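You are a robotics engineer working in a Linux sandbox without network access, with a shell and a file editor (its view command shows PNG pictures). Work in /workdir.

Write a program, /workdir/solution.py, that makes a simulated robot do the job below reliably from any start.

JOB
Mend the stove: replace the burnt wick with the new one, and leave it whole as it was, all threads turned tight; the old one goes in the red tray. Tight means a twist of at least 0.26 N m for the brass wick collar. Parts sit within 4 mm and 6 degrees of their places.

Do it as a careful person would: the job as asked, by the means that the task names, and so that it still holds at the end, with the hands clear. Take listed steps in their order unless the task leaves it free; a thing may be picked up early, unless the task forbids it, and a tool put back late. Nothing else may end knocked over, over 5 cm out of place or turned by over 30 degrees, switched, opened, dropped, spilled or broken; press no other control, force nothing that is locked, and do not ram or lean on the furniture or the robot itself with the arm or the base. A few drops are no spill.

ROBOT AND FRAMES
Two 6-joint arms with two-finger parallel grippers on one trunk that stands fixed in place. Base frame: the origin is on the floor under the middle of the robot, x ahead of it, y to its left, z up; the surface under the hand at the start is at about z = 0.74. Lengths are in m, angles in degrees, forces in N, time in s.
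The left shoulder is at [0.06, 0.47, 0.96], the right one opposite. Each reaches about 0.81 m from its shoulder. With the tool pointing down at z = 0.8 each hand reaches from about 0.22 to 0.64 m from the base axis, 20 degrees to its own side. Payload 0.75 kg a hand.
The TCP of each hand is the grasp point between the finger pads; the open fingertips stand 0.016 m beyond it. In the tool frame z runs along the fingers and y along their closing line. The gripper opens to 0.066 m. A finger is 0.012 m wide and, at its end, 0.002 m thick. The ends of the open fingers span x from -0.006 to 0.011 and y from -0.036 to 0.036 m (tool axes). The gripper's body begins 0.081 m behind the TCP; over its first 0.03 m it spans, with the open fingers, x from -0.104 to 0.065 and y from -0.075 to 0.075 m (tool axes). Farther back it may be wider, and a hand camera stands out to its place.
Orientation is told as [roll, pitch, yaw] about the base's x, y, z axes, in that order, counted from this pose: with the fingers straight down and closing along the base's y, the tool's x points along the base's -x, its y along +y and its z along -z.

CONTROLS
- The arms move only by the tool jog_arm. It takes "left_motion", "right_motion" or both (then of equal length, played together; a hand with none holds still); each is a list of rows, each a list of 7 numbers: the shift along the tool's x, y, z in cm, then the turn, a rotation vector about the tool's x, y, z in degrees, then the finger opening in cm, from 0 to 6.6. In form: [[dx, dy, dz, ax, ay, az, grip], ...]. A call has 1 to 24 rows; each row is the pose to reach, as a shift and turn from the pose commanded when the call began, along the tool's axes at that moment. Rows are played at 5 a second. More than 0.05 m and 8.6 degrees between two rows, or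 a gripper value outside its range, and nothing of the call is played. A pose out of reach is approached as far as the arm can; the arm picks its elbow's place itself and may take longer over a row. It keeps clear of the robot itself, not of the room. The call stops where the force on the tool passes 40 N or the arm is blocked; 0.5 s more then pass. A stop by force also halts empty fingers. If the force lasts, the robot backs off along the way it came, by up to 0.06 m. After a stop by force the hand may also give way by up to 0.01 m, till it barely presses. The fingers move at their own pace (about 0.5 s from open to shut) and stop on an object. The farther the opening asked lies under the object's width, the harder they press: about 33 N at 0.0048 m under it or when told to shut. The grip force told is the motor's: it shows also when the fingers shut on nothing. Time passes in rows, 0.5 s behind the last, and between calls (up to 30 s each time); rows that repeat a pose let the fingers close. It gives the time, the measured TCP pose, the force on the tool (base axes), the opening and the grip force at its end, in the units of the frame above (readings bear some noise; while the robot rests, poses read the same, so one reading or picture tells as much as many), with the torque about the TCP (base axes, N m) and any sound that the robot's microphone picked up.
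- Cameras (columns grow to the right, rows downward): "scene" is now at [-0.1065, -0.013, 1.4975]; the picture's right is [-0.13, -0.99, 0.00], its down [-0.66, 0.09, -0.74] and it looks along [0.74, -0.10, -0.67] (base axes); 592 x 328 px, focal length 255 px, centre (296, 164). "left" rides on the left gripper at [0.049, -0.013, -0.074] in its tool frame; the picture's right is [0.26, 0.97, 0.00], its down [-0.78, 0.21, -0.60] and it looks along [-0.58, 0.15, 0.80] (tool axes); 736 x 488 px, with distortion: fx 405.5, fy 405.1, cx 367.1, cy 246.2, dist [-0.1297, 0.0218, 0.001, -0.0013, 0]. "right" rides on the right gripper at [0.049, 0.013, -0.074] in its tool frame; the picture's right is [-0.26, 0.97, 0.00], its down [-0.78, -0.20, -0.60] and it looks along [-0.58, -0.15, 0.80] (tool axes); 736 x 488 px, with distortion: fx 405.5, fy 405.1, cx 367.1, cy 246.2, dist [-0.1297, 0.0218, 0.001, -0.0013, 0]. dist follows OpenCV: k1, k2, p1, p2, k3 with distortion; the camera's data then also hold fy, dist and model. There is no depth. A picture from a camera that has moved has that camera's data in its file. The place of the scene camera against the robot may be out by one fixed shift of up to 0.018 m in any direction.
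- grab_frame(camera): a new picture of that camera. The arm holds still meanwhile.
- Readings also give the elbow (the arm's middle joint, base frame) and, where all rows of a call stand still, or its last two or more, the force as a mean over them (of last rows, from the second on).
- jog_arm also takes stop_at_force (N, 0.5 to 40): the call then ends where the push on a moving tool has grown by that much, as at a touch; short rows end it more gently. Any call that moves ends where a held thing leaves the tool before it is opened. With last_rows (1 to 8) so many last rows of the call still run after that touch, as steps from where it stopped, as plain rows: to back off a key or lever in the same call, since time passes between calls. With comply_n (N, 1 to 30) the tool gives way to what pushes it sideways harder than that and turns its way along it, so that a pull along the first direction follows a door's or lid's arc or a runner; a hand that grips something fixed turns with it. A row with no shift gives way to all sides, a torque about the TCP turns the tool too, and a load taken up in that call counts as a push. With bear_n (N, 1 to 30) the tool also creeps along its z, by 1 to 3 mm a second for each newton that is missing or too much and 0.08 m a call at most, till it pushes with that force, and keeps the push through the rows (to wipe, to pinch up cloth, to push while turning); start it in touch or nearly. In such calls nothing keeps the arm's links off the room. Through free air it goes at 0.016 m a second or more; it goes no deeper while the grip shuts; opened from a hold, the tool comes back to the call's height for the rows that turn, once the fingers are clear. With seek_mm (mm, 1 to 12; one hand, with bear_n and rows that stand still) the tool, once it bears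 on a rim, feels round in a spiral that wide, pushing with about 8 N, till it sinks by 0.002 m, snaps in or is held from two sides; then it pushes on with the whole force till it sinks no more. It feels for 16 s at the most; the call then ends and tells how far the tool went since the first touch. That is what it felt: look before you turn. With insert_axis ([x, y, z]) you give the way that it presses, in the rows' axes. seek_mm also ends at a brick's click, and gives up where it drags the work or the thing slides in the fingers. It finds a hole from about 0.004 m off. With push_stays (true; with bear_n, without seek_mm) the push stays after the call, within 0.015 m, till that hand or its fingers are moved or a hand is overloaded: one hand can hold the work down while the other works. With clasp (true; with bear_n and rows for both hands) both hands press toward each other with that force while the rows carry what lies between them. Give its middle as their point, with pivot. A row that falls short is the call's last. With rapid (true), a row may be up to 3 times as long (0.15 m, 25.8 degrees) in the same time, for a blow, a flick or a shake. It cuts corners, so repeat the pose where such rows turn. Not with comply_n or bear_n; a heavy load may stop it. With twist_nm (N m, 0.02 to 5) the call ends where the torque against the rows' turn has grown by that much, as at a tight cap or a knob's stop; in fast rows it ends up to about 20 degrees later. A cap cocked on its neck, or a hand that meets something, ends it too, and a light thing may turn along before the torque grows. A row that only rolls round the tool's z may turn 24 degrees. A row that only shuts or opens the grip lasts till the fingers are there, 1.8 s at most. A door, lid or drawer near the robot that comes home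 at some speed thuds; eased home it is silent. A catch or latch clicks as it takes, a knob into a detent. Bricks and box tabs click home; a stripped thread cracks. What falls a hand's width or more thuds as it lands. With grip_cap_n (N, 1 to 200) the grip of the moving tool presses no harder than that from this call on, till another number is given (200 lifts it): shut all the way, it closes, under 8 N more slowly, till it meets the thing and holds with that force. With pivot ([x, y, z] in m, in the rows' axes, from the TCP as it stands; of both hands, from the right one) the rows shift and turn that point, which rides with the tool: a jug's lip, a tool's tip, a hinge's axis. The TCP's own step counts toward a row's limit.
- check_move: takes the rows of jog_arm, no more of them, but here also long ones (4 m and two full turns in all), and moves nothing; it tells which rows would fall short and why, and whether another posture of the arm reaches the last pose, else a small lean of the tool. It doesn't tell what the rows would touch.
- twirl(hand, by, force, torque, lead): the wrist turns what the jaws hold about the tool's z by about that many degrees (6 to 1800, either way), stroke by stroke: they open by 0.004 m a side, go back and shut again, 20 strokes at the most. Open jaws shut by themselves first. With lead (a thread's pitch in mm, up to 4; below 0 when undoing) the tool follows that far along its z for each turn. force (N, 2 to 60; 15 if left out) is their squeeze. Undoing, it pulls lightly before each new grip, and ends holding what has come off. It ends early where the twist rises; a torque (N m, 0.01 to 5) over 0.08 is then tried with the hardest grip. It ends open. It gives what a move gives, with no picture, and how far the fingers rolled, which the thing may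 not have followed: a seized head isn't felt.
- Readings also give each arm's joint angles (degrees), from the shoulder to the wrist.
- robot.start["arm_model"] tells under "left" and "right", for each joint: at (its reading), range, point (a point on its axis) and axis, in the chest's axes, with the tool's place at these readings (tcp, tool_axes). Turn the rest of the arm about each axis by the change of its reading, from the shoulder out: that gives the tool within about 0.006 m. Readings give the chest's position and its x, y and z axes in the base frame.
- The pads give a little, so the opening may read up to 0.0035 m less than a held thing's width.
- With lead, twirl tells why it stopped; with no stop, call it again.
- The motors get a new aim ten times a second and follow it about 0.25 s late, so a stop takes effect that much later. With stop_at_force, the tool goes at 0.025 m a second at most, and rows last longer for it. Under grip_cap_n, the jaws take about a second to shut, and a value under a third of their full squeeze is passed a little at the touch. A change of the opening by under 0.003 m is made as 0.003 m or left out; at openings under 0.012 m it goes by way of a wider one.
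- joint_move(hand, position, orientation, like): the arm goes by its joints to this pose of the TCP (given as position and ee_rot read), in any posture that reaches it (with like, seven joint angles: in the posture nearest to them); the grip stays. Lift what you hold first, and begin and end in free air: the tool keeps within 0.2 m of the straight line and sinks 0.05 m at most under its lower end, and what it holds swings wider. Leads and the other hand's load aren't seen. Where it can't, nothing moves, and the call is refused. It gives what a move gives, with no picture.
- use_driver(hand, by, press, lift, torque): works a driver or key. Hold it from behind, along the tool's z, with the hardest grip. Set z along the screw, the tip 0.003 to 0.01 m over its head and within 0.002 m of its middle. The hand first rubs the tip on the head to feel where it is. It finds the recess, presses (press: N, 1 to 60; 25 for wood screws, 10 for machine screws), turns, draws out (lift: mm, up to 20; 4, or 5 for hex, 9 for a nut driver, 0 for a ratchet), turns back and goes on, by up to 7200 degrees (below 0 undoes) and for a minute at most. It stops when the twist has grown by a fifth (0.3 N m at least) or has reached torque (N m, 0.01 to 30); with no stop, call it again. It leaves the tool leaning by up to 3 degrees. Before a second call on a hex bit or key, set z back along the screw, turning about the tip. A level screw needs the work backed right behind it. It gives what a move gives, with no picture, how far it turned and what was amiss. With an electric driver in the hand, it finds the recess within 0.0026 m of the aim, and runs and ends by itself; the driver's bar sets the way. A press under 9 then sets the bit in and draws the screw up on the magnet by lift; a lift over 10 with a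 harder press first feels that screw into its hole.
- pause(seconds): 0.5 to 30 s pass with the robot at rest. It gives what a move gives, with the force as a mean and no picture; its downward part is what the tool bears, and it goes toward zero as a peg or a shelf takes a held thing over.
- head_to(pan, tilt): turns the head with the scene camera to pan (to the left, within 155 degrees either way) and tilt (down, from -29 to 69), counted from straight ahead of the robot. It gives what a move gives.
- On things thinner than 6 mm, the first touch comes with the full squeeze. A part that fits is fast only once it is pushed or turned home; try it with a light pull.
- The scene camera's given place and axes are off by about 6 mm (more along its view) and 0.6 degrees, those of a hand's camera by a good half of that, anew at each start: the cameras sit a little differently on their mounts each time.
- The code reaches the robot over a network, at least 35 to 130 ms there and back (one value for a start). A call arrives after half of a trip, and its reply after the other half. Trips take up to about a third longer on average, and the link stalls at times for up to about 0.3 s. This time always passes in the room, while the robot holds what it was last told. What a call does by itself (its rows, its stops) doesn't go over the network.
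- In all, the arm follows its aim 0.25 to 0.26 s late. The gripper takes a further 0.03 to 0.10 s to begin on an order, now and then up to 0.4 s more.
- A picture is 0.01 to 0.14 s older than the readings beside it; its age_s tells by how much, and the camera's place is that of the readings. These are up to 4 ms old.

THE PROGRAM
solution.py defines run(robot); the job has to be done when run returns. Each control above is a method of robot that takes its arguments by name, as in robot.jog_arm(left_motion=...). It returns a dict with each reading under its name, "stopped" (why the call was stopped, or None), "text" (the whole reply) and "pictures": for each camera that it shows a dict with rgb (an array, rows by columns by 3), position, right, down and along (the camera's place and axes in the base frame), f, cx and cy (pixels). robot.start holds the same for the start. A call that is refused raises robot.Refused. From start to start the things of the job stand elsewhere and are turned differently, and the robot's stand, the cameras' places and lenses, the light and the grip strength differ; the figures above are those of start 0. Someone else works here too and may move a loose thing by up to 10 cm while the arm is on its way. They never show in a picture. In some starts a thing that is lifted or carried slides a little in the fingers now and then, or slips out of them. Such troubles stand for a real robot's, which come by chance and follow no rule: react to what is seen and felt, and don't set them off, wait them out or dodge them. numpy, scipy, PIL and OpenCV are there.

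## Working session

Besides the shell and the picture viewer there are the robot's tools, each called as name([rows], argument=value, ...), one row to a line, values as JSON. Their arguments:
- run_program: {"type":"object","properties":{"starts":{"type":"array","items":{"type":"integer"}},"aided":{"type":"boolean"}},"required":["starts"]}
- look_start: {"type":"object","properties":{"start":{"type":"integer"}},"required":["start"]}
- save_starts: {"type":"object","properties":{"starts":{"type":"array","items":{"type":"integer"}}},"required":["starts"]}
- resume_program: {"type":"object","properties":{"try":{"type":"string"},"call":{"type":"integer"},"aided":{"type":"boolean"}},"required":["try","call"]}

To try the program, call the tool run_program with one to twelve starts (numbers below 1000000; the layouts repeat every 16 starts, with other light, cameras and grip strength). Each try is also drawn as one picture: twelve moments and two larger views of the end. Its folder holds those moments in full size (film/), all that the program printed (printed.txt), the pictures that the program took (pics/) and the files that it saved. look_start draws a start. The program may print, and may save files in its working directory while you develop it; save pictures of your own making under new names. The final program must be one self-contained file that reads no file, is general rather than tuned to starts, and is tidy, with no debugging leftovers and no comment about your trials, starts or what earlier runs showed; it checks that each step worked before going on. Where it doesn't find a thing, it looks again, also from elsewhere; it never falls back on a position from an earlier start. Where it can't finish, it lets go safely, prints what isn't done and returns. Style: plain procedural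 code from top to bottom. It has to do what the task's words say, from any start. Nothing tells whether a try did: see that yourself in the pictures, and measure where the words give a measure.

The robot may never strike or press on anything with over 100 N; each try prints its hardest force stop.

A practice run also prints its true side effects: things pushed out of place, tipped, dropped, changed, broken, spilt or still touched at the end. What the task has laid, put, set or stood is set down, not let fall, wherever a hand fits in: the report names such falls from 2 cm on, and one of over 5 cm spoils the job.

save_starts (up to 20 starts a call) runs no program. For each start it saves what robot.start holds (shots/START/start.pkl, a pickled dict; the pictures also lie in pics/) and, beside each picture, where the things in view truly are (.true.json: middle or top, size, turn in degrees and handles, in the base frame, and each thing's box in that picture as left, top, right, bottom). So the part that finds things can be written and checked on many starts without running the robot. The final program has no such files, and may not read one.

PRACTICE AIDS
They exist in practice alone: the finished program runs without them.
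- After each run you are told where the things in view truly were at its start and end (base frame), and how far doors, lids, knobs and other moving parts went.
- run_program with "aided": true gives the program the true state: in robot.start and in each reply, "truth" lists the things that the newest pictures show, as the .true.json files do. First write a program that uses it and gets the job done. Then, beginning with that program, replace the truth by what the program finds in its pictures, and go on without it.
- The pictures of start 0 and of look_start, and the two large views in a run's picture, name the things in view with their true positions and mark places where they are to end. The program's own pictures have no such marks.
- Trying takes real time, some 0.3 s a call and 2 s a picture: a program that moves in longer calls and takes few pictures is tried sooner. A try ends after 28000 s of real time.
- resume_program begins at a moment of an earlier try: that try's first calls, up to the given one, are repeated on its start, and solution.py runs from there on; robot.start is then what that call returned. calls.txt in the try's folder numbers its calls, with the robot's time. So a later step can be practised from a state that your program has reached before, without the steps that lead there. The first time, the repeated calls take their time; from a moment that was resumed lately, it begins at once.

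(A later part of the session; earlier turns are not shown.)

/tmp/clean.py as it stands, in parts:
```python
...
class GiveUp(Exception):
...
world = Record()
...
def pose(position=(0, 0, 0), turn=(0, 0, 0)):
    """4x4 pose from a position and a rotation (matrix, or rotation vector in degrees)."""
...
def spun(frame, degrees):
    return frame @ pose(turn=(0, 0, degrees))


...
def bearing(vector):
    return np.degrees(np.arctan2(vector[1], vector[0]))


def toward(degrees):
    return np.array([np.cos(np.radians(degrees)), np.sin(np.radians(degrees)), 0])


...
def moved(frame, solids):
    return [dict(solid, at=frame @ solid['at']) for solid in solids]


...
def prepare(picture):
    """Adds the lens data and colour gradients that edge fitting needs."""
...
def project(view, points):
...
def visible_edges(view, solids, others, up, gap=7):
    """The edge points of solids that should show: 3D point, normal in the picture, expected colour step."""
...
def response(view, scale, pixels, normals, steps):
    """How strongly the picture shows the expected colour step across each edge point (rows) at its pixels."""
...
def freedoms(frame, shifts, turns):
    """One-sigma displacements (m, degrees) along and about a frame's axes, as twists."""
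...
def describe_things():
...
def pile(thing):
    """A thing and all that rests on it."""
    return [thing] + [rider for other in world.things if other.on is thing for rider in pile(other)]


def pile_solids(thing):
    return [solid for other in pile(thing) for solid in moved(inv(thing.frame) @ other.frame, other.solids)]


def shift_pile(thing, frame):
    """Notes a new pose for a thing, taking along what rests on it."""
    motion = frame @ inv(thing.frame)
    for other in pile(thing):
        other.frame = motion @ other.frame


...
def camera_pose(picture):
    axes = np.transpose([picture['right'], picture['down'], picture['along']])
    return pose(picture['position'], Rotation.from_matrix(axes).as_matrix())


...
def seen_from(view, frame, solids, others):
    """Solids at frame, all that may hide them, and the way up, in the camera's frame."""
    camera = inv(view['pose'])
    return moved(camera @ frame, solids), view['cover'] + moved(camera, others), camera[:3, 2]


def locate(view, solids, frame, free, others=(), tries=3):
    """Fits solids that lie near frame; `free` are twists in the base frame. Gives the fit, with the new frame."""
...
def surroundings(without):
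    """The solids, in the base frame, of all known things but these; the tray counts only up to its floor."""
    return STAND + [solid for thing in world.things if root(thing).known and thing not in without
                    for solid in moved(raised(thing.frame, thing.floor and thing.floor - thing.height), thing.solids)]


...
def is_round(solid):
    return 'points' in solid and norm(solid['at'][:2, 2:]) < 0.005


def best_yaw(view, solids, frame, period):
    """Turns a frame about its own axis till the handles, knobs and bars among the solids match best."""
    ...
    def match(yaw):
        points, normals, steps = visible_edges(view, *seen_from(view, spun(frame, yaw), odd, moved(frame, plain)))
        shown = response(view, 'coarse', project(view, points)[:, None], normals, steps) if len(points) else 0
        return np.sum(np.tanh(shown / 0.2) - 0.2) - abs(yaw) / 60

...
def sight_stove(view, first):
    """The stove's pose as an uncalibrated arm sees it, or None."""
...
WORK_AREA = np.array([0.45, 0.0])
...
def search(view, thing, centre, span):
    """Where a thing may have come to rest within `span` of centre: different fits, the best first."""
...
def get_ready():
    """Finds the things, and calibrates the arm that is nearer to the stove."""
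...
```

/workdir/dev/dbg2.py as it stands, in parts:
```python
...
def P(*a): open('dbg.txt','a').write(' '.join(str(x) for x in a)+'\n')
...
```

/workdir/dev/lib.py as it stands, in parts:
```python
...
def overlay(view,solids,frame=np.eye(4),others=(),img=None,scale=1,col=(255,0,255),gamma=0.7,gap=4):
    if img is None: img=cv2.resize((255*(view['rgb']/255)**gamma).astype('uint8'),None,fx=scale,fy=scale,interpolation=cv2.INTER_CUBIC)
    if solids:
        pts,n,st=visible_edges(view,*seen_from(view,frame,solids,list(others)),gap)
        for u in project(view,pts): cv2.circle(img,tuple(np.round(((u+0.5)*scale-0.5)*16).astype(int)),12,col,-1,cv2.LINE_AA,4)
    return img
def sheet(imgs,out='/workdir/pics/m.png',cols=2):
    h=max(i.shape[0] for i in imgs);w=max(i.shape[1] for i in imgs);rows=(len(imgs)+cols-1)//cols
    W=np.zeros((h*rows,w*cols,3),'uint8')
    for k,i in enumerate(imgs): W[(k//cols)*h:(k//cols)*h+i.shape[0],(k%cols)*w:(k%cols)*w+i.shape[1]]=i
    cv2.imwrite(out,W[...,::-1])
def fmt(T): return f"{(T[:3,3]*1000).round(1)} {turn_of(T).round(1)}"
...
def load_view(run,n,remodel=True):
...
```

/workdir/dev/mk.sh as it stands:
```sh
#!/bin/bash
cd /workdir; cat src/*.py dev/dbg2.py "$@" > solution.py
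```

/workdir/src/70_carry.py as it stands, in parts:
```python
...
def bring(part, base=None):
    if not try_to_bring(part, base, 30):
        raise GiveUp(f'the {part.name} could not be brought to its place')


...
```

View /workdir/pics/m.png

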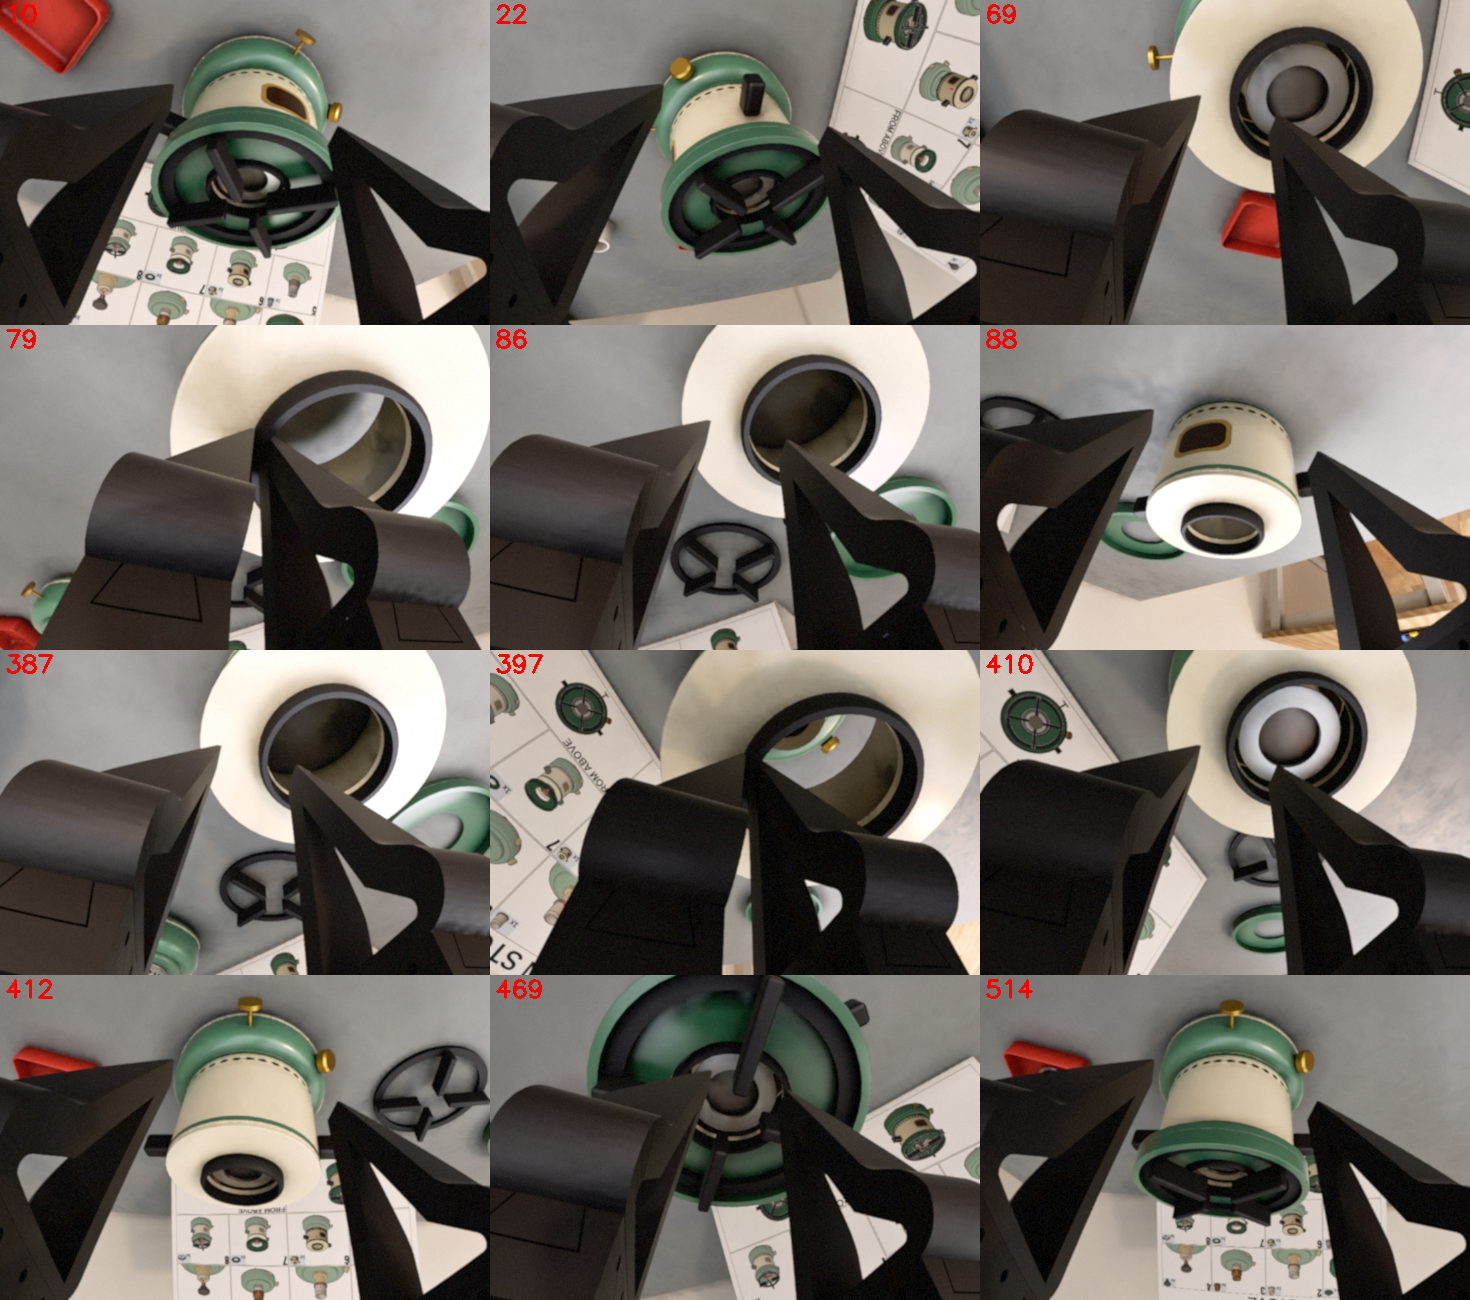

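```bash
cd /workdir; grep -l measure_turn runs/*/dbg.txt | tr '\n' ' '; echo; grep -h -B3 "measure_turn" runs/037_*/dbg.txt | grep -v "travel\|in_place" | cut -c1-220 | head -30; cat runs/043_start72/pics/088_left.json; ls runs | sed 's/_start.*//' | uniq -c | tail -25 | tr '\n' ' '; du -sh runs
```

```text
runs/021_start2/dbg.txt runs/021_start3/dbg.txt runs/021_start7/dbg.txt runs/021_start9/dbg.txt runs/022_start2/dbg.txt runs/022_start3/dbg.txt runs/023_start10/dbg.txt runs/023_start11/dbg.txt runs/023_start12/dbg.txt runs/023_start13/dbg.txt runs/023_start14/dbg.txt runs/023_start15/dbg.txt runs/023_start4/dbg.txt runs/023_start5/dbg.txt runs/023_start6/dbg.txt runs/023_start8/dbg.txt runs/023_start9/dbg.txt runs/024_start16/dbg.txt runs/024_start17/dbg.txt runs/024_start18/dbg.txt runs/024_start19/dbg.txt runs/024_start20/dbg.txt runs/024_start21/dbg.txt runs/024_start22/dbg.txt runs/024_start23/dbg.txt runs/024_start24/dbg.txt runs/024_start25/dbg.txt runs/024_start26/dbg.txt runs/024_start27/dbg.txt runs/025_start28/dbg.txt runs/025_start29/dbg.txt runs/025_start30/dbg.txt runs/025_start31/dbg.txt runs/025_start33/dbg.txt runs/025_start34/dbg.txt runs/025_start35/dbg.txt runs/025_start36/dbg.txt runs/025_start37/dbg.txt runs/025_start38/dbg.txt runs/025_start39/dbg.txt runs/026_start100/dbg.txt runs/026_start101/dbg.txt runs/026_start102/dbg.txt runs/026_start103/dbg.txt runs/026_start105/dbg.txt runs/026_start29/dbg.txt runs/026_start32/dbg.txt runs/026_start33/dbg.txt runs/026_start34/dbg.txt runs/026_start35/dbg.txt runs/026_start36/dbg.txt runs/035_start40/dbg.txt runs/035_start41/dbg.txt runs/037_start14/dbg.txt runs/037_start17/dbg.txt runs/037_start18/dbg.txt runs/037_start24/dbg.txt runs/037_start31/dbg.txt runs/037_start38/dbg.txt runs/038_start14/dbg.txt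 runs/038_start15/dbg.txt runs/038_start16/dbg.txt runs/038_start22/dbg.txt runs/038_start29/dbg.txt runs/038_start30/dbg.txt runs/039_start14/dbg.txt runs/039_start15/dbg.txt runs/039_start16/dbg.txt runs/039_start19/dbg.txt runs/039_start27/dbg.txt runs/039_start30/dbg.txt 
    observe(.,chimney,.,.,{'least': 0.27}) -> True sh 0.83 n 136 moved [2.6 0.2 0.8] [ 0.1 -0.6 -0. ] at [403.1 698.8 740.9] tilt 0.6 yaw -24.3 truth d=[ 3. -1.  0.] tilt 0 yaw -24.0
    look 17 left call 74
    measure_turn(left,chimney) -> yaw -23.7 tank -89.2 truth -24.0/[0.4, 0.7, 0.794] -90.0/[0.538, 0.301, 0.799]
--
    observe(.,chimney,.,.,{'least': 0.27}) -> True sh 0.85 n 138 moved [ 0.  -0.1 -0.1] [-0.1 -0.1 -0. ] at [547.8 295.5 796.8] tilt 0.2 yaw -92.2 truth d=[-0. -2.  0.] tilt 0 yaw -91.0
    look 60 left call 365
    measure_turn(left,chimney) -> yaw -91.6 tank -91.9 truth -91.0/[0.548, 0.298, 0.85] -92.0/[0.537, 0.3, 0.799]
--
    observe(.,chimney,.,.,{'least': 0.27}) -> True sh 0.90 n 147 moved [1.5 1.1 0.4] [-0.2 -0.7 -0. ] at [402.2 652.8 739.9] tilt 0.7 yaw -27.0 truth d=[ 4.  2. -1.] tilt 0 yaw -27.0
    look 17 left call 74
    measure_turn(left,chimney) -> yaw -26.8 tank -89.9 truth -27.0/[0.398, 0.651, 0.794] -90.0/[0.539, 0.251, 0.799]
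--
    observe(.,chimney,.,.,{'least': 0.27}) -> True sh 0.90 n 148 moved [-0. -0.  0.] [-0.  0. -0.] at [549.3 251.4 795.5] tilt 0.3 yaw -90.7 truth d=[ 1.  2. -1.] tilt 0 yaw -90.0
    look 60 left call 367
    measure_turn(left,chimney) -> yaw -90.6 tank -90.8 truth -90.0/[0.548, 0.25, 0.85] -91.0/[0.538, 0.251, 0.799]
--
    observe(.,chimney,.,.,{'least': 0.27}) -> True sh 0.90 n 154 moved [ 2.  -0.1 -0.2] [-0.2 -0.7 -0. ] at [402.7 649.  739.7] tilt 0.7 yaw -27.0 truth d=[ 1.  0. -1.] tilt 0 yaw -27.0
    look 17 left call 80
    measure_turn(left,chimney) -> yaw -26.9 tank -89.7 truth -27.0/[0.401, 0.649, 0.794] -90.0/[0.539, 0.251, 0.799]
--
    observe(.,chimney,.,.,{'least': 0.27}) -> True sh 0.90 n 155 moved [ 0.  -0.1 -0.1] [-0.1 -0.  -0. ] at [552.3 250.2 796.4] tilt 0.4 yaw -91.4 truth d=[ 0.  1. -0.] tilt 0 yaw -93.0
    look 60 left call 383
    measure_turn(left,chimney) -> yaw -92.4 tank -90.8 truth -93.0/[0.552, 0.25, 0.85] -91.0/[0.539, 0.252, 0.799]
--
    observe(.,chimney,.,.,{'least': 0.27}) -> True sh 0.90 n 154 moved [2.2 0.1 1.2] [ 0.1 -0.6 -0. ] at [402.7 699.9 740.7] tilt 0.6 yaw -26.2 truth d=[7. 3. 0.] tilt 0 yaw -26.0
    look 17 left call 71
    measure_turn(left,chimney) -> yaw -26.3 tank -90.0 truth -26.0/[0.395, 0.697, 0.794] -90.0/[0.538, 0.301, 0.799]
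--
    observe(.,chimney,.,.,{'least': 0.27}) -> True sh 0.89 n 154 moved [-0.   0.1  0.1] [ 0.   0.1 -0. ] at [550.  298.8 795.6] tilt 0.2 yaw -90.8 truth d=[ 1. -1. -1.] tilt 0 yaw -89.0
    look 61 left call 382
{"position": [0.248, 0.5516, 0.958], "right": [-0.7409, 0.6712, -0.0242], "down": [0.4023, 0.4724, 0.7842], "along": [0.5378, 0.5713, -0.62], "f": 405.5, "cx": 367.1, "cy": 246.2, "fy": 405.1, "dist": [-0.1297, 0.0218, 0.001, -0.0013, 0], "model": "radial", "age_s": 0.041}     12 019       4 020       7 021       2 022      12 023      12 024      12 025      12 026       1 027       1 028       1 029       1 030       1 031       1 032       1 033      12 034       2 035      12 036       6 037       6 038       6 039       1 040       1 041       1 042      12 043 13G	runs
```

```bash
cd /workdir; df -h . | tail -1; cat > dev/turnset.py <<'E'
import re,glob,os,json
out=[]
for f in sorted(glob.glob('/workdir/runs/0[2-4]*/dbg.txt')):
    run=f.split('/')[-2]; last=None
    for l in open(f):
        m=re.match(r'\s*look (\d+)',l)
        if m: last=int(m.group(1))
        if 'measure_turn' in l and os.path.exists(f'/workdir/runs/{run}/v/{last:03d}.pkl') and run[:3]>='023': out.append((run,last,l.strip()))
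json.dump(out,open('/workdir/dev/turnset.json','w'))
print(len(out))
for o in out[::8]: print(o)
E
python dev/turnset.py
```

```text
/dev/vda        252G   15G   67G  18% /
125
('023_start10', 17, 'measure_turn(left,chimney) -> yaw -25.9 tank -88.9 truth -27.0/[0.399, 0.652, 0.794] -90.0/[0.539, 0.251, 0.799]')
('023_start14', 17, 'measure_turn(left,chimney) -> yaw -24.8 tank -89.4 truth -25.0/[0.4, 0.7, 0.794] -90.0/[0.538, 0.301, 0.799]')
('023_start6', 17, 'measure_turn(left,chimney) -> yaw -27.6 tank -89.5 truth -28.0/[0.399, 0.6, 0.794] -90.0/[0.539, 0.201, 0.799]')
('024_start17', 17, 'measure_turn(left,chimney) -> yaw -25.4 tank -89.8 truth -25.0/[0.399, 0.651, 0.794] -90.0/[0.539, 0.251, 0.799]')
('024_start20', 71, 'measure_turn(left,chimney) -> yaw -93.0 tank -93.6 truth -93.0/[0.546, 0.3, 0.85] -94.0/[0.535, 0.3, 0.799]')
('024_start24', 62, 'measure_turn(left,chimney) -> yaw -89.2 tank -90.7 truth -89.0/[0.549, 0.3, 0.85] -90.0/[0.539, 0.301, 0.799]')
('025_start28', 73, 'measure_turn(left,chimney) -> yaw -86.0 tank -90.0 truth -87.0/[0.55, 0.15, 0.85] -91.0/[0.537, 0.152, 0.799]')
('025_start33', 17, 'measure_turn(left,chimney) -> yaw -25.7 tank -89.8 truth -26.0/[0.396, 0.648, 0.794] -90.0/[0.539, 0.251, 0.799]')
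('025_start38', 72, 'measure_turn(left,chimney) -> yaw -87.8 tank -87.0 truth -88.0/[0.539, 0.199, 0.85] -87.0/[0.529, 0.2, 0.799]')
('026_start103', 104, 'measure_turn(left,chimney) -> yaw -93.1 tank -95.3 truth -93.0/[0.545, 0.25, 0.85] -96.0/[0.535, 0.252, 0.799]')
('026_start34', 23, 'measure_turn(left,chimney) -> yaw -25.1 tank -90.0 truth -25.0/[0.392, 0.65, 0.794] -90.0/[0.538, 0.251, 0.799]')
('037_start14', 17, 'measure_turn(left,chimney) -> yaw -23.7 tank -89.2 truth -24.0/[0.4, 0.7, 0.794] -90.0/[0.538, 0.301, 0.799]')
('037_start31', 17, 'measure_turn(left,chimney) -> yaw -36.3 tank -89.2 truth -37.0/[0.394, 0.582, 0.794] -90.0/[0.588, 0.251, 0.799]')
('038_start16', 17, 'measure_turn(left,chimney) -> yaw -32.7 tank -89.5 truth -32.0/[0.393, 0.551, 0.794] None')
('038_start30', 60, 'measure_turn(left,chimney) -> yaw -92.2 tank -93.6 truth -92.0/[0.548, 0.3, 0.85] -94.0/[0.536, 0.3, 0.799]')
('039_start19', 62, 'measure_turn(left,chimney) -> yaw -90.2 tank -91.2 truth -89.0/[0.55, 0.201, 0.85] -91.0/[0.538, 0.202, 0.799]')
```

```bash
cd /workdir; export OMP_NUM_THREADS=1 OPENBLAS_NUM_THREADS=1; cat > dev/t40.py <<'E'
exec(open('/workdir/dev/lib.py').read())
def scores(view,solids,frame,yaws):
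    odd, plain = [s for s in solids if not is_round(s)], [s for s in solids if is_round(s)]
    out=[]
    for yaw in yaws:
        points, normals, steps = visible_edges(view, *seen_from(view, spun(frame, yaw), odd, moved(frame, plain)))
        shown = response(view, 'coarse', project(view, points)[:, None], normals, steps) if len(points) else 0
        out.append((round(float(np.sum(np.tanh(shown / 0.2) - 0.2)),1),len(points)))
    return out
for run,n,l in json.load(open('dev/turnset.json'))[::4]:
    v=load_view(run,n); c=world.chimney
    s=scores(v,c.solids,c.frame,[0,180])
    ev=[locate(v,c.solids,spun(c.frame,y),freedoms(c.frame,0.002,(0.7,0.7,3)),surroundings([c])) for y in (0,180)]
    print(run,n,s,[(round(e['evidence']),round(e['share'],2)) for e in ev],c.on and c.on.name)
E
python dev/t40.py
```

```text
023_start10 17 [(54.0, 73), (6.0, 9)] [(180, np.float64(0.79)), (156, np.float64(0.81))] None
023_start11 73 [(46.4, 71), (3.2, 5)] [(216, np.float64(0.85)), (185, np.float64(0.86))] tank
023_start14 17 [(47.1, 79), (1.8, 12)] [(157, np.float64(0.71)), (133, np.float64(0.71))] None
023_start4 18 [(52.5, 79), (1.2, 10)] [(172, np.float64(0.76)), (140, np.float64(0.75))] None
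023_start6 17 [(47.5, 73), (5.2, 11)] [(190, np.float64(0.82)), (162, np.float64(0.83))] None
023_start9 20 [(-19.5, 73), (-5.7, 11)] [(-120, np.float64(0.02)), (-98, np.float64(0.02))] None
024_start17 17 [(53.9, 75), (6.7, 10)] [(189, np.float64(0.82)), (159, np.float64(0.82))] None
024_start18 64 [(64.5, 84), (13.0, 17)] [(224, np.float64(0.86)), (197, np.float64(0.88))] tank
024_start20 71 [(64.2, 87), (10.1, 19)] [(180, np.float64(0.75)), (152, np.float64(0.75))] tank
024_start22 60 [(58.6, 74), (7.2, 9)] [(166, np.float64(0.76)), (141, np.float64(0.76))] tank
024_start24 62 [(54.5, 81), (8.2, 14)] [(168, np.float64(0.73)), (142, np.float64(0.74))] tank
024_start26 60 [(60.2, 78), (9.5, 12)] [(183, np.float64(0.81)), (159, np.float64(0.84))] tank
025_start28 73 [(35.0, 81), (0.6, 14)] [(172, np.float64(0.74)), (142, np.float64(0.74))] tank
025_start30 20 [(-28.1, 82), (-0.7, 13)] [(-129, np.float64(0.02)), (-108, np.float64(0.02))] None
025_start33 17 [(53.9, 74), (6.0, 10)] [(203, np.float64(0.86)), (173, np.float64(0.87))] None
025_start36 84 [(55.7, 81), (7.0, 13)] [(173, np.float64(0.74)), (146, np.float64(0.74))] tank
025_start38 72 [(56.3, 79), (7.5, 12)] [(191, np.float64(0.79)), (161, np.float64(0.79))] tank
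026_start101 17 [(26.3, 78), (-0.1, 11)] [(147, np.float64(0.7)), (117, np.float64(0.68))] None
026_start103 104 [(52.2, 87), (12.7, 20)] [(223, np.float64(0.85)), (194, np.float64(0.87))] tank
026_start29 63 [(47.8, 85), (10.4, 17)] [(222, np.float64(0.85)), (192, np.float64(0.86))] tank
026_start34 23 [(51.0, 75), (6.2, 10)] [(161, np.float64(0.79)), (127, np.float64(0.78))] None
026_start36 78 [(42.8, 83), (7.9, 16)] [(173, np.float64(0.74)), (148, np.float64(0.75))] tank
037_start14 17 [(45.2, 78), (1.3, 12)] [(157, np.float64(0.71)), (131, np.float64(0.71))] None
037_start18 17 [(53.8, 76), (5.4, 12)] [(207, np.float64(0.83)), (176, np.float64(0.84))] None
037_start31 17 [(50.6, 74), (3.2, 9)] [(200, np.float64(0.85)), (170, np.float64(0.86))] None
038_start14 17 [(47.8, 78), (1.7, 12)] [(154, np.float64(0.7)), (130, np.float64(0.7))] None
038_start16 17 [(43.4, 68), (0.1, 7)] [(196, np.float64(0.82)), (170, np.float64(0.83))] None
038_start22 65 [(59.1, 75), (7.1, 9)] [(163, np.float64(0.75)), (137, np.float64(0.75))] tank
038_start30 60 [(60.0, 81), (8.1, 13)] [(213, np.float64(0.83)), (184, np.float64(0.85))] tank
039_start15 60 [(67.7, 86), (15.0, 19)] [(175, np.float64(0.74)), (150, np.float64(0.75))] tank
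039_start19 62 [(58.7, 80), (9.1, 14)] [(203, np.float64(0.82)), (175, np.float64(0.83))] tank
039_start30 65 [(57.0, 80), (8.7, 12)] [(207, np.float64(0.83)), (182, np.float64(0.85))] tank
```

```bash
cd /workdir; export OMP_NUM_THREADS=1 OPENBLAS_NUM_THREADS=1; cat > dev/t41.py <<'E'
exec(open('/workdir/dev/lib.py').read())
import re
def old(view,thing,frame,scan):
    if scan: frame=best_yaw(view,thing.solids,frame,360)
    return locate(view, thing.solids, frame, freedoms(frame, 0.002, (0.7, 0.7, 3)), surroundings([thing]))
def new(view,thing,frame,scan):
    others = surroundings([thing])
    body = [solid for solid in thing.solids if is_round(solid)]
    odd = [solid for solid in thing.solids if not is_round(solid)]
    frame = locate(view, body, frame, freedoms(frame, 0.004, (0.7, 0.7, 0)), others)['frame']
    frame = best_yaw(view, thing.solids, frame, 360)
    r=locate(view, thing.solids, frame, freedoms(frame, 0.002, (0.7, 0.7, 3)), others)
    r['odd']=locate(view,odd,r['frame'],freedoms(frame,0.0005,(0,0,1)),others+moved(r['frame'],body))
    return r
part=int(sys.argv[1]); rng=np.random.default_rng(part)
for run,n,l in json.load(open('dev/turnset.json'))[part::2]:
    v=load_view(run,n); c=world.chimney
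    tr=re.findall(r'(-?\d+\.\d)/\[',l.split('truth')[1])
    if not tr: continue
    line=f'{run} {n}'
    for k,th in enumerate([c]+[world.tank]*(c.on is not None)):
        if k>=len(tr): continue
        f=spun(pose(0.005*toward(rng.uniform(0,360)))@th.frame,rng.uniform(-20,20))
        e=lambda r:(bearing(r['frame'][:,0])-90-float(tr[k])+180)%360-180
        o,nw=old(v,th,f,True),new(v,th,f,True)
        line+=f" | {th.name} old {e(o):6.1f} new {e(nw):6.1f} sh {nw['share']:.2f} odd {nw['odd']['share']:.2f} n {nw['odd']['count']:.0f}"
    print(line,flush=True)
E
(python dev/t41.py 0 > /tmp/a0.txt & python dev/t41.py 1 > /tmp/a1.txt; wait); cat /tmp/a0.txt /tmp/a1.txt > /tmp/a.txt; python - <<'E'
import re,numpy as np
L=open('/tmp/a.txt').read().splitlines()
for name in('chimney','tank'):
    rows=[(l,[float(x) for x in re.search(name+r' old +(\S+) new +(\S+) sh (\S+) odd (\S+) n (\S+)',l).groups()]) for l in L if '| '+name in l]
    a=np.array([r[1] for r in rows]); print(name,len(a),'old bad',(abs(a[:,0])>3).sum(),'new bad',(abs(a[:,1])>3).sum(),'rms',np.sqrt(np.mean(a[abs(a[:,1])<3,1]**2)).round(2),'mean',a[abs(a[:,1])<3,1].mean().round(2),'odd share pct',np.percentile(a[:,3],[0,5,25,50]),'n',np.percentile(a[:,4],[0,5,25,50]))
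    for l,r in rows:
        if abs(r[1])>2 or r[3]<0.45: print('   ',l)
E
```

```text
chimney 125 old bad 54 new bad 4 rms 0.49 mean 0.09 odd share pct [0.1   0.722 0.77  0.8  ] n [ 1. 54. 58. 60.]
    023_start9 20 | chimney old  129.5 new  126.7 sh 0.04 odd 0.16 n 1
    025_start30 20 | chimney old -143.1 new  144.2 sh 0.02 odd 0.10 n 1
    024_start20 17 | chimney old -147.7 new  134.4 sh 0.03 odd 0.14 n 3
    025_start37 17 | chimney old  143.3 new  145.0 sh 0.02 odd 0.16 n 2
tank 60 old bad 7 new bad 0 rms 0.47 mean 0.26 odd share pct [0.7  0.81 0.87 0.89] n [32. 37. 40. 41.]
```

```bash
cd /workdir; export OMP_NUM_THREADS=1 OPENBLAS_NUM_THREADS=1; cat >> dev/lib.py <<'E'
def raw_view(run,n,gap=0.066):
    f=glob.glob(f'/workdir/runs/{run}/pics/{n:03d}_*.json')[0];p=json.load(open(f));p['rgb']=cv2.imread(f[:-4]+'png')[...,::-1]
    ref=load_view('037_start14',17)
    v=prepare(p);v.update(pose=camera_pose(p),cover=ref['cover']);describe_things();return v
E
cat > dev/t42.py <<'E'
exec(open('/workdir/dev/lib.py').read())
exec(open('/workdir/dev/t40.py').read().split('\n',1)[1].split('for run,n')[0])
ims=[]
for run,n,z,yaw in (('043_start72',88,0.74,64),('043_start72',412,0.796,0),('043_start70',435,0.796,0)):
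    v=raw_view(run,n);c=world.chimney
    eye,ax=v['pose'][:3,3],v['pose'][:3,2]
    mid=eye+ax*(z+0.053-eye[2])/ax[2]
    f=pose((mid[0],mid[1],z),(0,0,yaw))
    body=[s for s in c.solids if is_round(s)]
    r=locate(v,body,f,np.vstack([freedoms(pose(eye),0.012,2.5)]),[],6)
    for _ in range(2): r=locate(v,body,r['frame'],freedoms(f,0.004,(2,2,0)),[])
    f=r['frame'];f=spun(f,yaw-bearing(f[:,0]));print(run,n,r['share'],fmt(f))
    yaws=np.arange(-180,180,2.5);s=scores(v,c.solids,f,yaws)
    print(sorted(zip(s,yaws))[::-1][:6],s[72],s[0])
    ims.append(overlay(v,c.solids,f))
sheet(ims)
E
python dev/t42.py
```

```text
043_start72 88 0.8257091843152939 [391.7 709.  737.5] [ 2.5 -0.4 64. ]
[((47.7, 78), np.float64(0.0)), ((47.0, 78), np.float64(2.5)), ((27.2, 78), np.float64(-2.5)), ((21.2, 74), np.float64(5.0)), ((15.6, 78), np.float64(-5.0)), ((11.6, 79), np.float64(-7.5))] (47.7, 78) (0.5, 11)
043_start72 412 0.6185758389541477 [553.8 309.8 791.4] [ 2.6 -1.   0. ]
[((8.8, 11), np.float64(-180.0)), ((7.3, 10), np.float64(-177.5)), ((5.4, 13), np.float64(177.5)), ((-1.2, 11), np.float64(170.0)), ((-1.7, 14), np.float64(-175.0)), ((-2.0, 37), np.float64(-87.5))] (-7.2, 78) (8.8, 11)
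043_start70 435 0.8194138738080048 [533.  209.  791.6] [ 1.6  2.  -0. ]
[((59.2, 78), np.float64(-2.5)), ((48.4, 78), np.float64(0.0)), ((39.3, 79), np.float64(-5.0)), ((18.9, 78), np.float64(2.5)), ((17.4, 78), np.float64(-7.5)), ((10.6, 77), np.float64(5.0))] (48.4, 78) (6.6, 12)
```

View /workdir/pics/m.png

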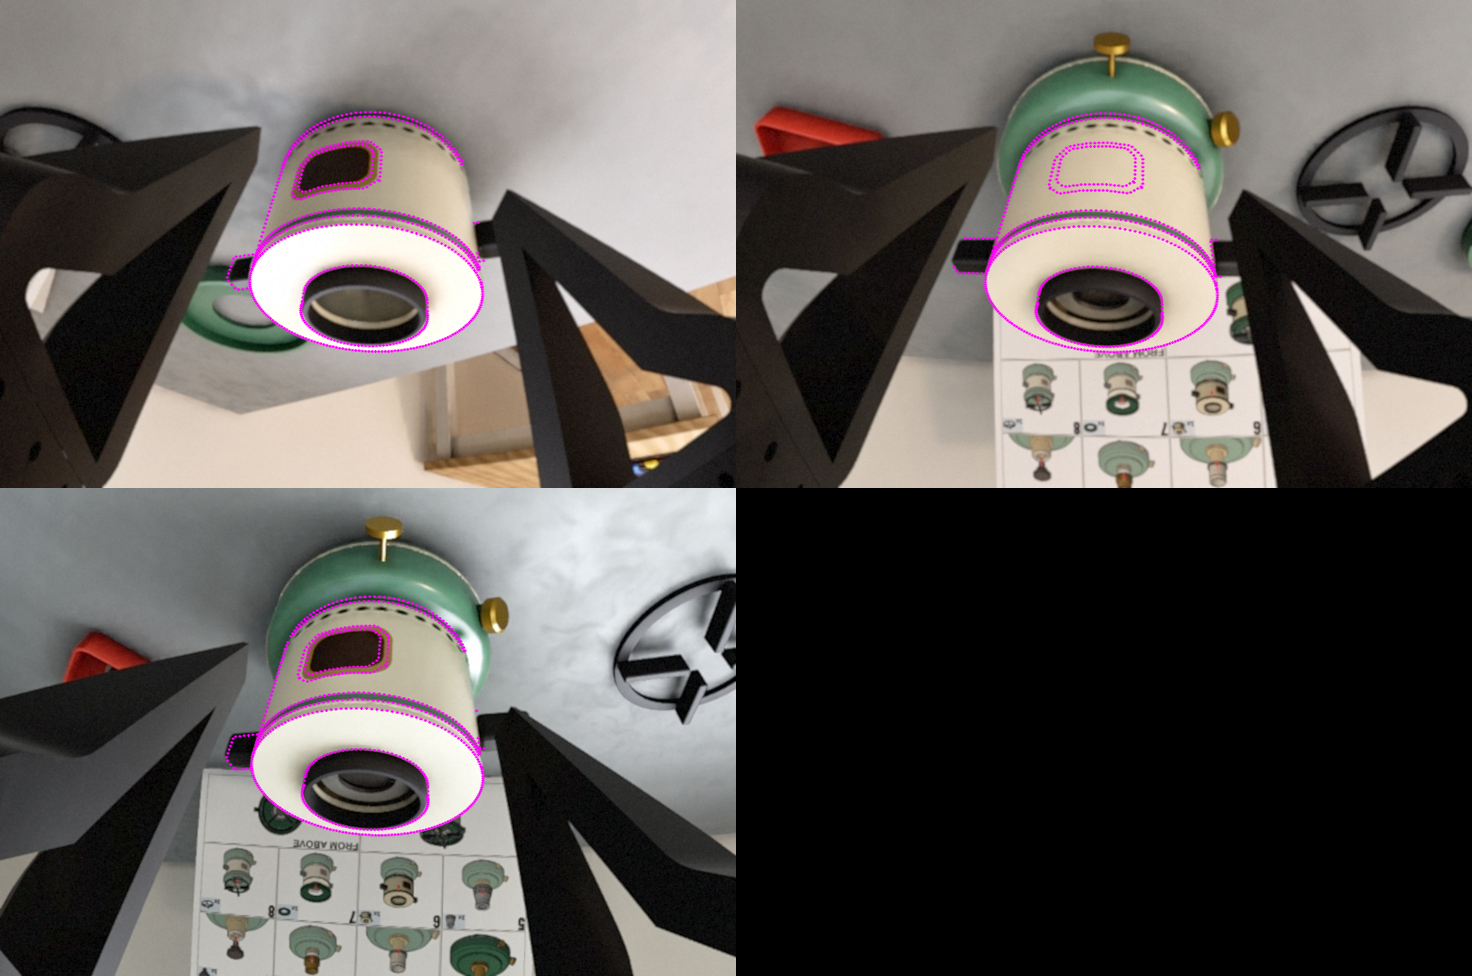

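```bash
cd /workdir; export OMP_NUM_THREADS=1 OPENBLAS_NUM_THREADS=1; cat > dev/t43.py <<'E'
exec(open('/workdir/dev/lib.py').read())
exec(open('/workdir/dev/t40.py').read().split('\n',1)[1].split('for run,n')[0])
run='043_start72'
s=raw_view(run,5);s['cover']=[]
v=raw_view(run,10)
vars(world).update(table=0.74, far_edge=0.76, head_error=np.zeros(3), parks={}, knocks=0)
r=search(s,world.tank,WORK_AREA,0.75)[0];print(r['share'],fmt(r['frame']));shift_pile(world.tank,r['frame']);world.tank.known=True
ims=[overlay(s,pile_solids(world.tank),r['frame'])]
tank = world.tank;view=v
solids, frame, others = pile_solids(tank), tank.frame, surroundings(pile(tank))
about = pose(view['pose'][:3, 3])
wide = np.vstack([freedoms(about, 0.012, 2.5), freedoms(frame, 0, (0, 0, 2))])
result = locate(view, [s for s in solids if is_round(s)], frame, wide, others, tries=6)
print(result['share'],fmt(result['frame']))
yaws=np.arange(-180,180,2.5);sc=scores(v,solids,result['frame'],yaws);print(sorted(zip(sc,yaws))[::-1][:6])
ims.append(overlay(v,solids,result['frame']))
f=sight_stove(v,True);print(fmt(f));ims.append(overlay(v,solids,f))
sheet(ims)
E
python dev/t43.py
```

```text
0.7058934609959115 [575.1 310.6 741.3] [ 0.6 -0.6  0.6]
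0.5427054485394708 [557.1 316.4 738.6] [ 2.7 -1.   0.8]
[((86.9, 172), np.float64(0.0)), ((55.5, 166), np.float64(-2.5)), ((45.2, 175), np.float64(2.5)), ((24.6, 72), np.float64(-180.0)), ((10.9, 68), np.float64(177.5)), ((7.1, 73), np.float64(-177.5))]
[557.2 316.4 738.6] [ 2.7 -1.1  0.4]
```

View /workdir/pics/m.png

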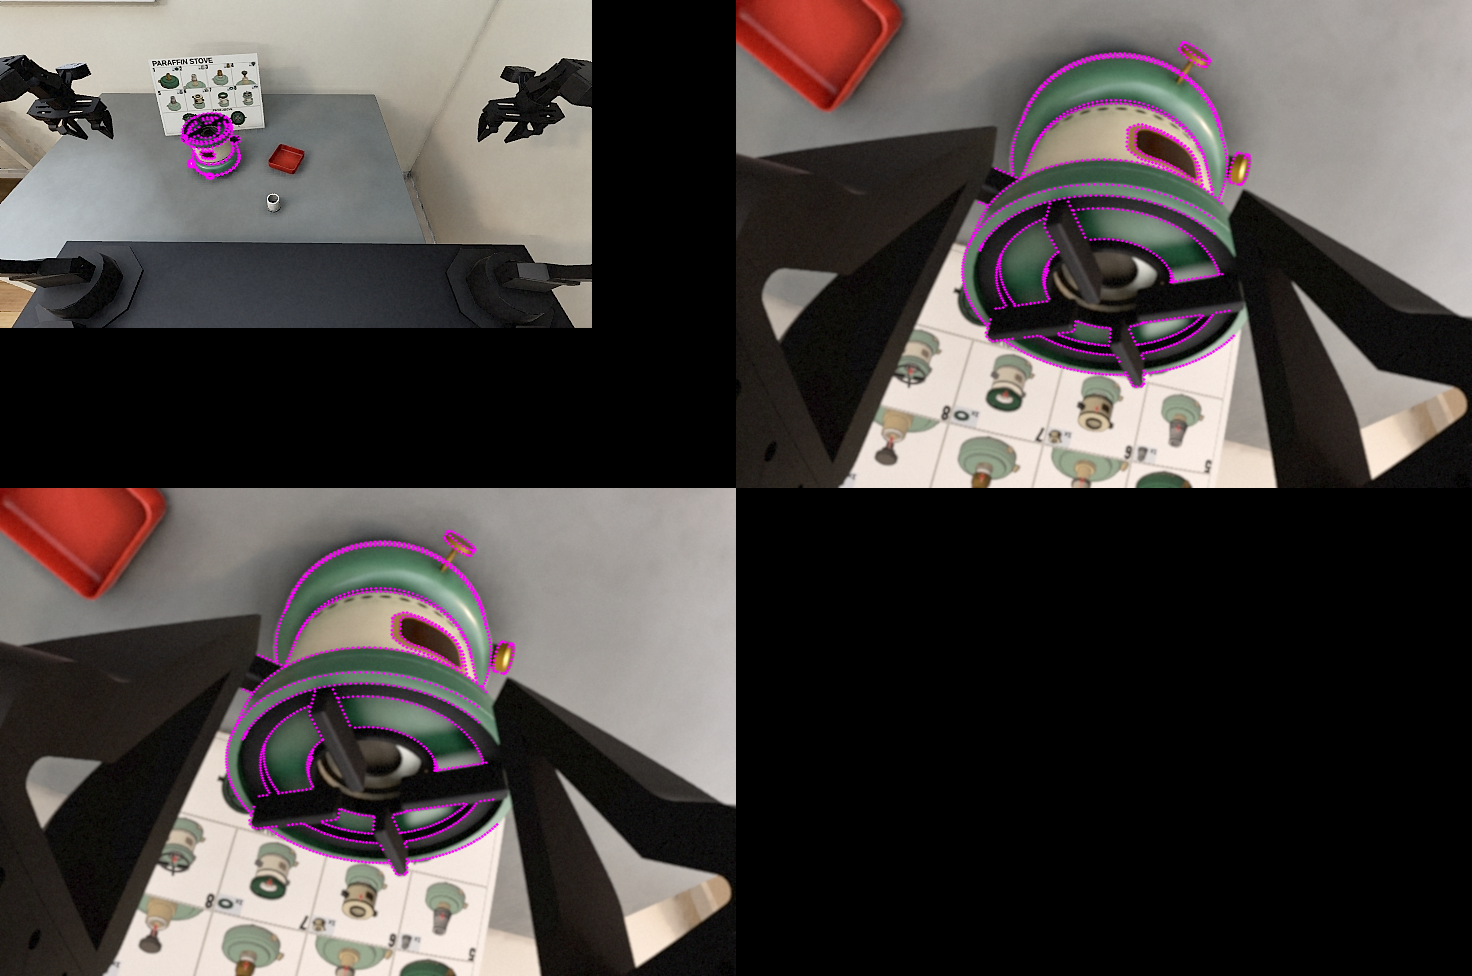

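```bash
cd /workdir; cat > dev/x8.py <<'E'
def mend_stove(to_do):
    get_ready()
    for part in (world.rest, world.plate, world.chimney): bring(part)
    P('beliefs',bearing(world.chimney.frame[:,0])-90,bearing(world.tank.frame[:,0])-90)
    bring(world.chimney,world.tank)
E
bash dev/mk.sh dev/x8.py
```

```text
(no output)
```

run_program(starts=[72], aided=true)

```text
start 72: the program ran to its end; ended at 213 s after 93 calls; force stops 0; side effects: none; picture: runs/044_start72/film.png
truly, at the start (base frame, m): new wick middle [0.348, 0.071, 0.763], turned -36.0 degrees; burner cone middle [0.55, 0.3, 0.844], turned -90.0 degrees; stove chimney middle [0.55, 0.3, 0.85], turned -90.0 degrees; stove top plate middle [0.55, 0.3, 0.902], turned -90.0 degrees; iron pan rest middle [0.55, 0.3, 0.913], turned -90.0 degrees; stove scrap top [0.552, 0.035, 0.744], turned -113.0 degrees; paraffin stove tank middle [0.538, 0.301, 0.799], turned -90.0 degrees
truly, at the end (base frame, m): new wick middle [0.348, 0.071, 0.763], turned -36.0 degrees; flame spreader middle [0.55, 0.3, 0.86], turned -90.0 degrees; burner cone middle [0.55, 0.3, 0.844], turned -90.0 degrees; stove chimney middle [0.549, 0.301, 0.85], turned 90.0 degrees; stove top plate middle [0.622, 0.743, 0.75], turned -38.0 degrees; iron pan rest middle [0.576, 0.538, 0.754], turned -37.0 degrees; stove scrap top [0.552, 0.035, 0.744], turned -113.0 degrees; paraffin stove tank middle [0.538, 0.301, 0.799], turned -90.0 degrees
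Not done: taking the stove apart, putting the burnt wick in the red tray, fitting the new wick, screwing the collar tight, putting the stove together, centring its top.
```

```bash
cd /workdir; grep -n "sight_stove\|search\|measure_turn\|beliefs\|solve_cal\|observe(.,chimney\|look \|in_place" runs/044_start72/dbg.txt | cut -c1-260
```

```text
4:  look 1 scene call 4
5:  search(.,tank,.,0.75) -> ['sh 0.71 li 0.52 n 125 [575. 311. 741.] tilt 1 yaw 1']
6:  search(.,red tray,.,0.75) -> ['sh 0.74 li 0.67 n 16 [571.  37. 741.] tilt 0 yaw 65']
7:  search(.,new wick,.,0.75) -> ['sh 0.65 li 0.61 n 30 [366.  79. 741.] tilt 0 yaw -0']
9:look 2 left call 6
12:look 3 left call 8
13:sight_stove(.,{'first': True}) -> sh 0.60 n 362 moved [ 0.  0. -0.] [ 0. -0.  0.] at [574.6 311.  741.2] tilt 0.8 yaw -89.2 truth d=[ 36.  10. -26.] tilt 0 yaw -90.0
14:solve_calibration(left,.,.,0.0) -> miss 0.19 off [-0.   -0.01 -0.01  2.8  -0.38  0.34] shift [4.1 8.4 1.2] stove [552.5 302.6 739.7] [  -0.    -0.  -178.9] mount [-0.   0.  -0.1] [ 0. -0. -0.]
16:look 4 left call 10
17:sight_stove(.,{'first': False}) -> sh 0.62 n 366 moved [ 0. -0. -0.] [-0. -0. -0.] at [552.5 302.6 739.7] tilt 0.0 yaw -268.9 truth d=[ 14.   2. -28.] tilt 0 yaw -90.0
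18:solve_calibration(left,.,.,0.0) -> miss 0.30 off [-0.   -0.05 -0.06  3.25 -0.4  -2.68] shift [ 3.9 10.4  0.6] stove [553.9 296.8 739.6] [  0.    0.  178.3] mount [-0.  -0.  -0.3] [-0.  -0.1 -0. ]
20:look 5 left call 12
21:sight_stove(.,{'first': False}) -> sh 0.63 n 360 moved [-0. -0.  0.] [-0. -0. -0.] at [553.9 296.8 739.6] tilt 0.0 yaw 88.3 truth d=[ 16.  -4. -28.] tilt 0 yaw -90.0
22:solve_calibration(left,.,.,0.0) -> miss 0.44 off [-0.   -0.29  0.09  3.12 -0.13 -1.91] shift [ 4.7  8.4 -0.7] stove [553.5 297.3 739.8] [  0.    0.  179.3] mount [-0.  -0.  -0.7] [-0.1 -0.3 -0.2]
24:look 6 left call 14
25:sight_stove(.,{'first': False}) -> sh 0.63 n 387 moved [-0. -0.  0.] [-0.  0. -0.] at [553.5 297.3 739.8] tilt 0.0 yaw 89.3 truth d=[ 15.  -4. -28.] tilt 0 yaw -90.0
26:solve_calibration(left,.,.,0.0) -> miss 0.45 off [ 0.   -0.26  0.08  3.13 -0.19 -1.89] shift [ 3.8  9.  -0.9] stove [552.6 297.6 739.8] [  0.    0.  179.3] mount [-0.  -0.  -0.9] [-0.1 -0.3 -0.2]
28:look 7 left call 16
29:sight_stove(.,{'first': False}) -> sh 0.64 n 362 moved [ 0.  0. -0.] [ 0. -0.  0.] at [552.6 297.6 739.8] tilt 0.0 yaw 89.3 truth d=[ 15.  -3. -28.] tilt 0 yaw -90.0
30:solve_calibration(left,.,.,0.0) -> miss 0.47 off [ 0.   -0.21  0.02  3.16 -0.18 -1.81] shift [ 2.9  9.2 -1.1] stove [551.6 297.8 739.9] [  0.    0.  179.4] mount [-0.  -0.1 -1.3] [-0.1 -0.2 -0.1]
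35:    look 8 left call 18
50:    look 9 left call 28
61:    look 10 left call 35
63:  in_place pan rest None True None
64:  in_place pan rest None True None
69:    look 11 left call 37
84:    look 12 left call 46
95:    look 13 left call 53
97:  in_place top plate None True None
98:  in_place top plate None True None
103:    look 14 left call 55
105:    observe(.,chimney,.,.,{'least': 0.27}) -> True sh 0.81 n 129 moved [ 0. -0. -0.] [-0. -0. -0.] at [549.  299.2 795.9] tilt 0.3 yaw 89.0 truth d=[-0. -2. -1.] tilt 0 yaw -90.0
118:    look 15 left call 63
129:    look 16 left call 70
130:    observe(.,chimney,.,.,{'least': 0.27}) -> True sh 0.82 n 138 moved [-2.5 -3.9  1. ] [ 0.  -0.7 -0.9] at [398.2 695.2 740.9] tilt 0.7 yaw -207.4 truth d=[8. 2. 0.] tilt 0 yaw -27.0
132:    look 17 left call 72
133:    measure_turn(left,chimney) -> yaw -27.0 tank 89.0 truth -27.0/[0.39, 0.693, 0.794] -90.0/[0.538, 0.301, 0.799]
134:  in_place chimney None True None
135:  in_place chimney None True None
136:beliefs -26.951311683082736 89.00368273196315
141:    look 18 left call 74
142:    observe(.,chimney,.,.,{'least': 0.27}) -> True sh 0.84 n 133 moved [-0.3  0.2  0. ] [-0.   0.1 -0. ] at [397.8 695.4 740.9] tilt 0.7 yaw -27.0 truth d=[7. 2. 0.] tilt 0 yaw -27.0
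155:    look 19 left call 82
168:    look 20 left call 90
170:    observe(.,chimney,.,.,{'least': 0.27}) -> True sh 0.83 n 133 moved [0. 0. 0.] [ 0.1 -0.1 -0. ] at [550.2 299.8 795.3] tilt 0.5 yaw 89.0 truth d=[ 1. -2. -1.] tilt 0 yaw 90.0
172:    look 21 left call 92
173:    measure_turn(left,chimney) -> yaw 88.7 tank 89.0 truth 90.0/[0.549, 0.301, 0.85] -90.0/[0.538, 0.301, 0.799]
174:  in_place chimney tank True [-0.1 -0.1  0. ] [-0.1  0.1 -0.3]
175:  in_place chimney tank True [-0.1 -0.1  0. ] [-0.1  0.1 -0.3]
```

```bash
cd /workdir; export OMP_NUM_THREADS=1 OPENBLAS_NUM_THREADS=1; cat > dev/t43.py <<'E'
exec(open('/workdir/dev/lib.py').read())
exec(open('/workdir/dev/t40.py').read().split('\n',1)[1].split('for run,n')[0])
v=load_view('044_start72',3);ims=[]
tank = world.tank;view=v
solids, frame, others = pile_solids(tank), tank.frame, surroundings(pile(tank))
about = pose(view['pose'][:3, 3])
wide = np.vstack([freedoms(about, 0.012, 2.5), freedoms(frame, 0, (0, 0, 2))])
body=[s for s in solids if is_round(s)]
result = locate(view, body, frame, wide, others, tries=6)
yaws=np.arange(-180,180,2.5)
for k in range(3):
    print(result['share'],fmt(result['frame']))
    sc=scores(v,solids,result['frame'],yaws);print(sorted(zip(sc,yaws))[::-1][:6])
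    if k<2: ims.append(overlay(v,solids,result['frame']))
    result = locate(view, body, result['frame'], freedoms(result['frame'], 0.003, (1.5, 1.5, 0)), others)
sheet(ims)
E
python dev/t43.py
```

```text
0.24459631905586965 [558.  311.6 743.2] [1.6 1.9 0.6]
[((-11.9, 85), np.float64(-180.0)), ((-12.0, 79), np.float64(177.5)), ((-16.9, 181), np.float64(0.0)), ((-20.2, 86), np.float64(-177.5)), ((-20.9, 76), np.float64(175.0)), ((-22.6, 79), np.float64(-175.0))]
0.5410907355309842 [558.2 311.6 743.9] [ 2.6 -1.2  0.6]
[((83.1, 173), np.float64(0.0)), ((54.8, 177), np.float64(2.5)), ((48.7, 166), np.float64(-2.5)), ((22.7, 74), np.float64(-180.0)), ((15.8, 179), np.float64(5.0)), ((12.2, 74), np.float64(-177.5))]
0.5419264294114208 [558.2 311.6 743.9] [ 2.6 -1.2  0.6]
[((83.1, 173), np.float64(0.0)), ((54.8, 177), np.float64(2.5)), ((48.6, 166), np.float64(-2.5)), ((22.7, 74), np.float64(-180.0)), ((15.8, 179), np.float64(5.0)), ((12.2, 74), np.float64(-177.5))]
```

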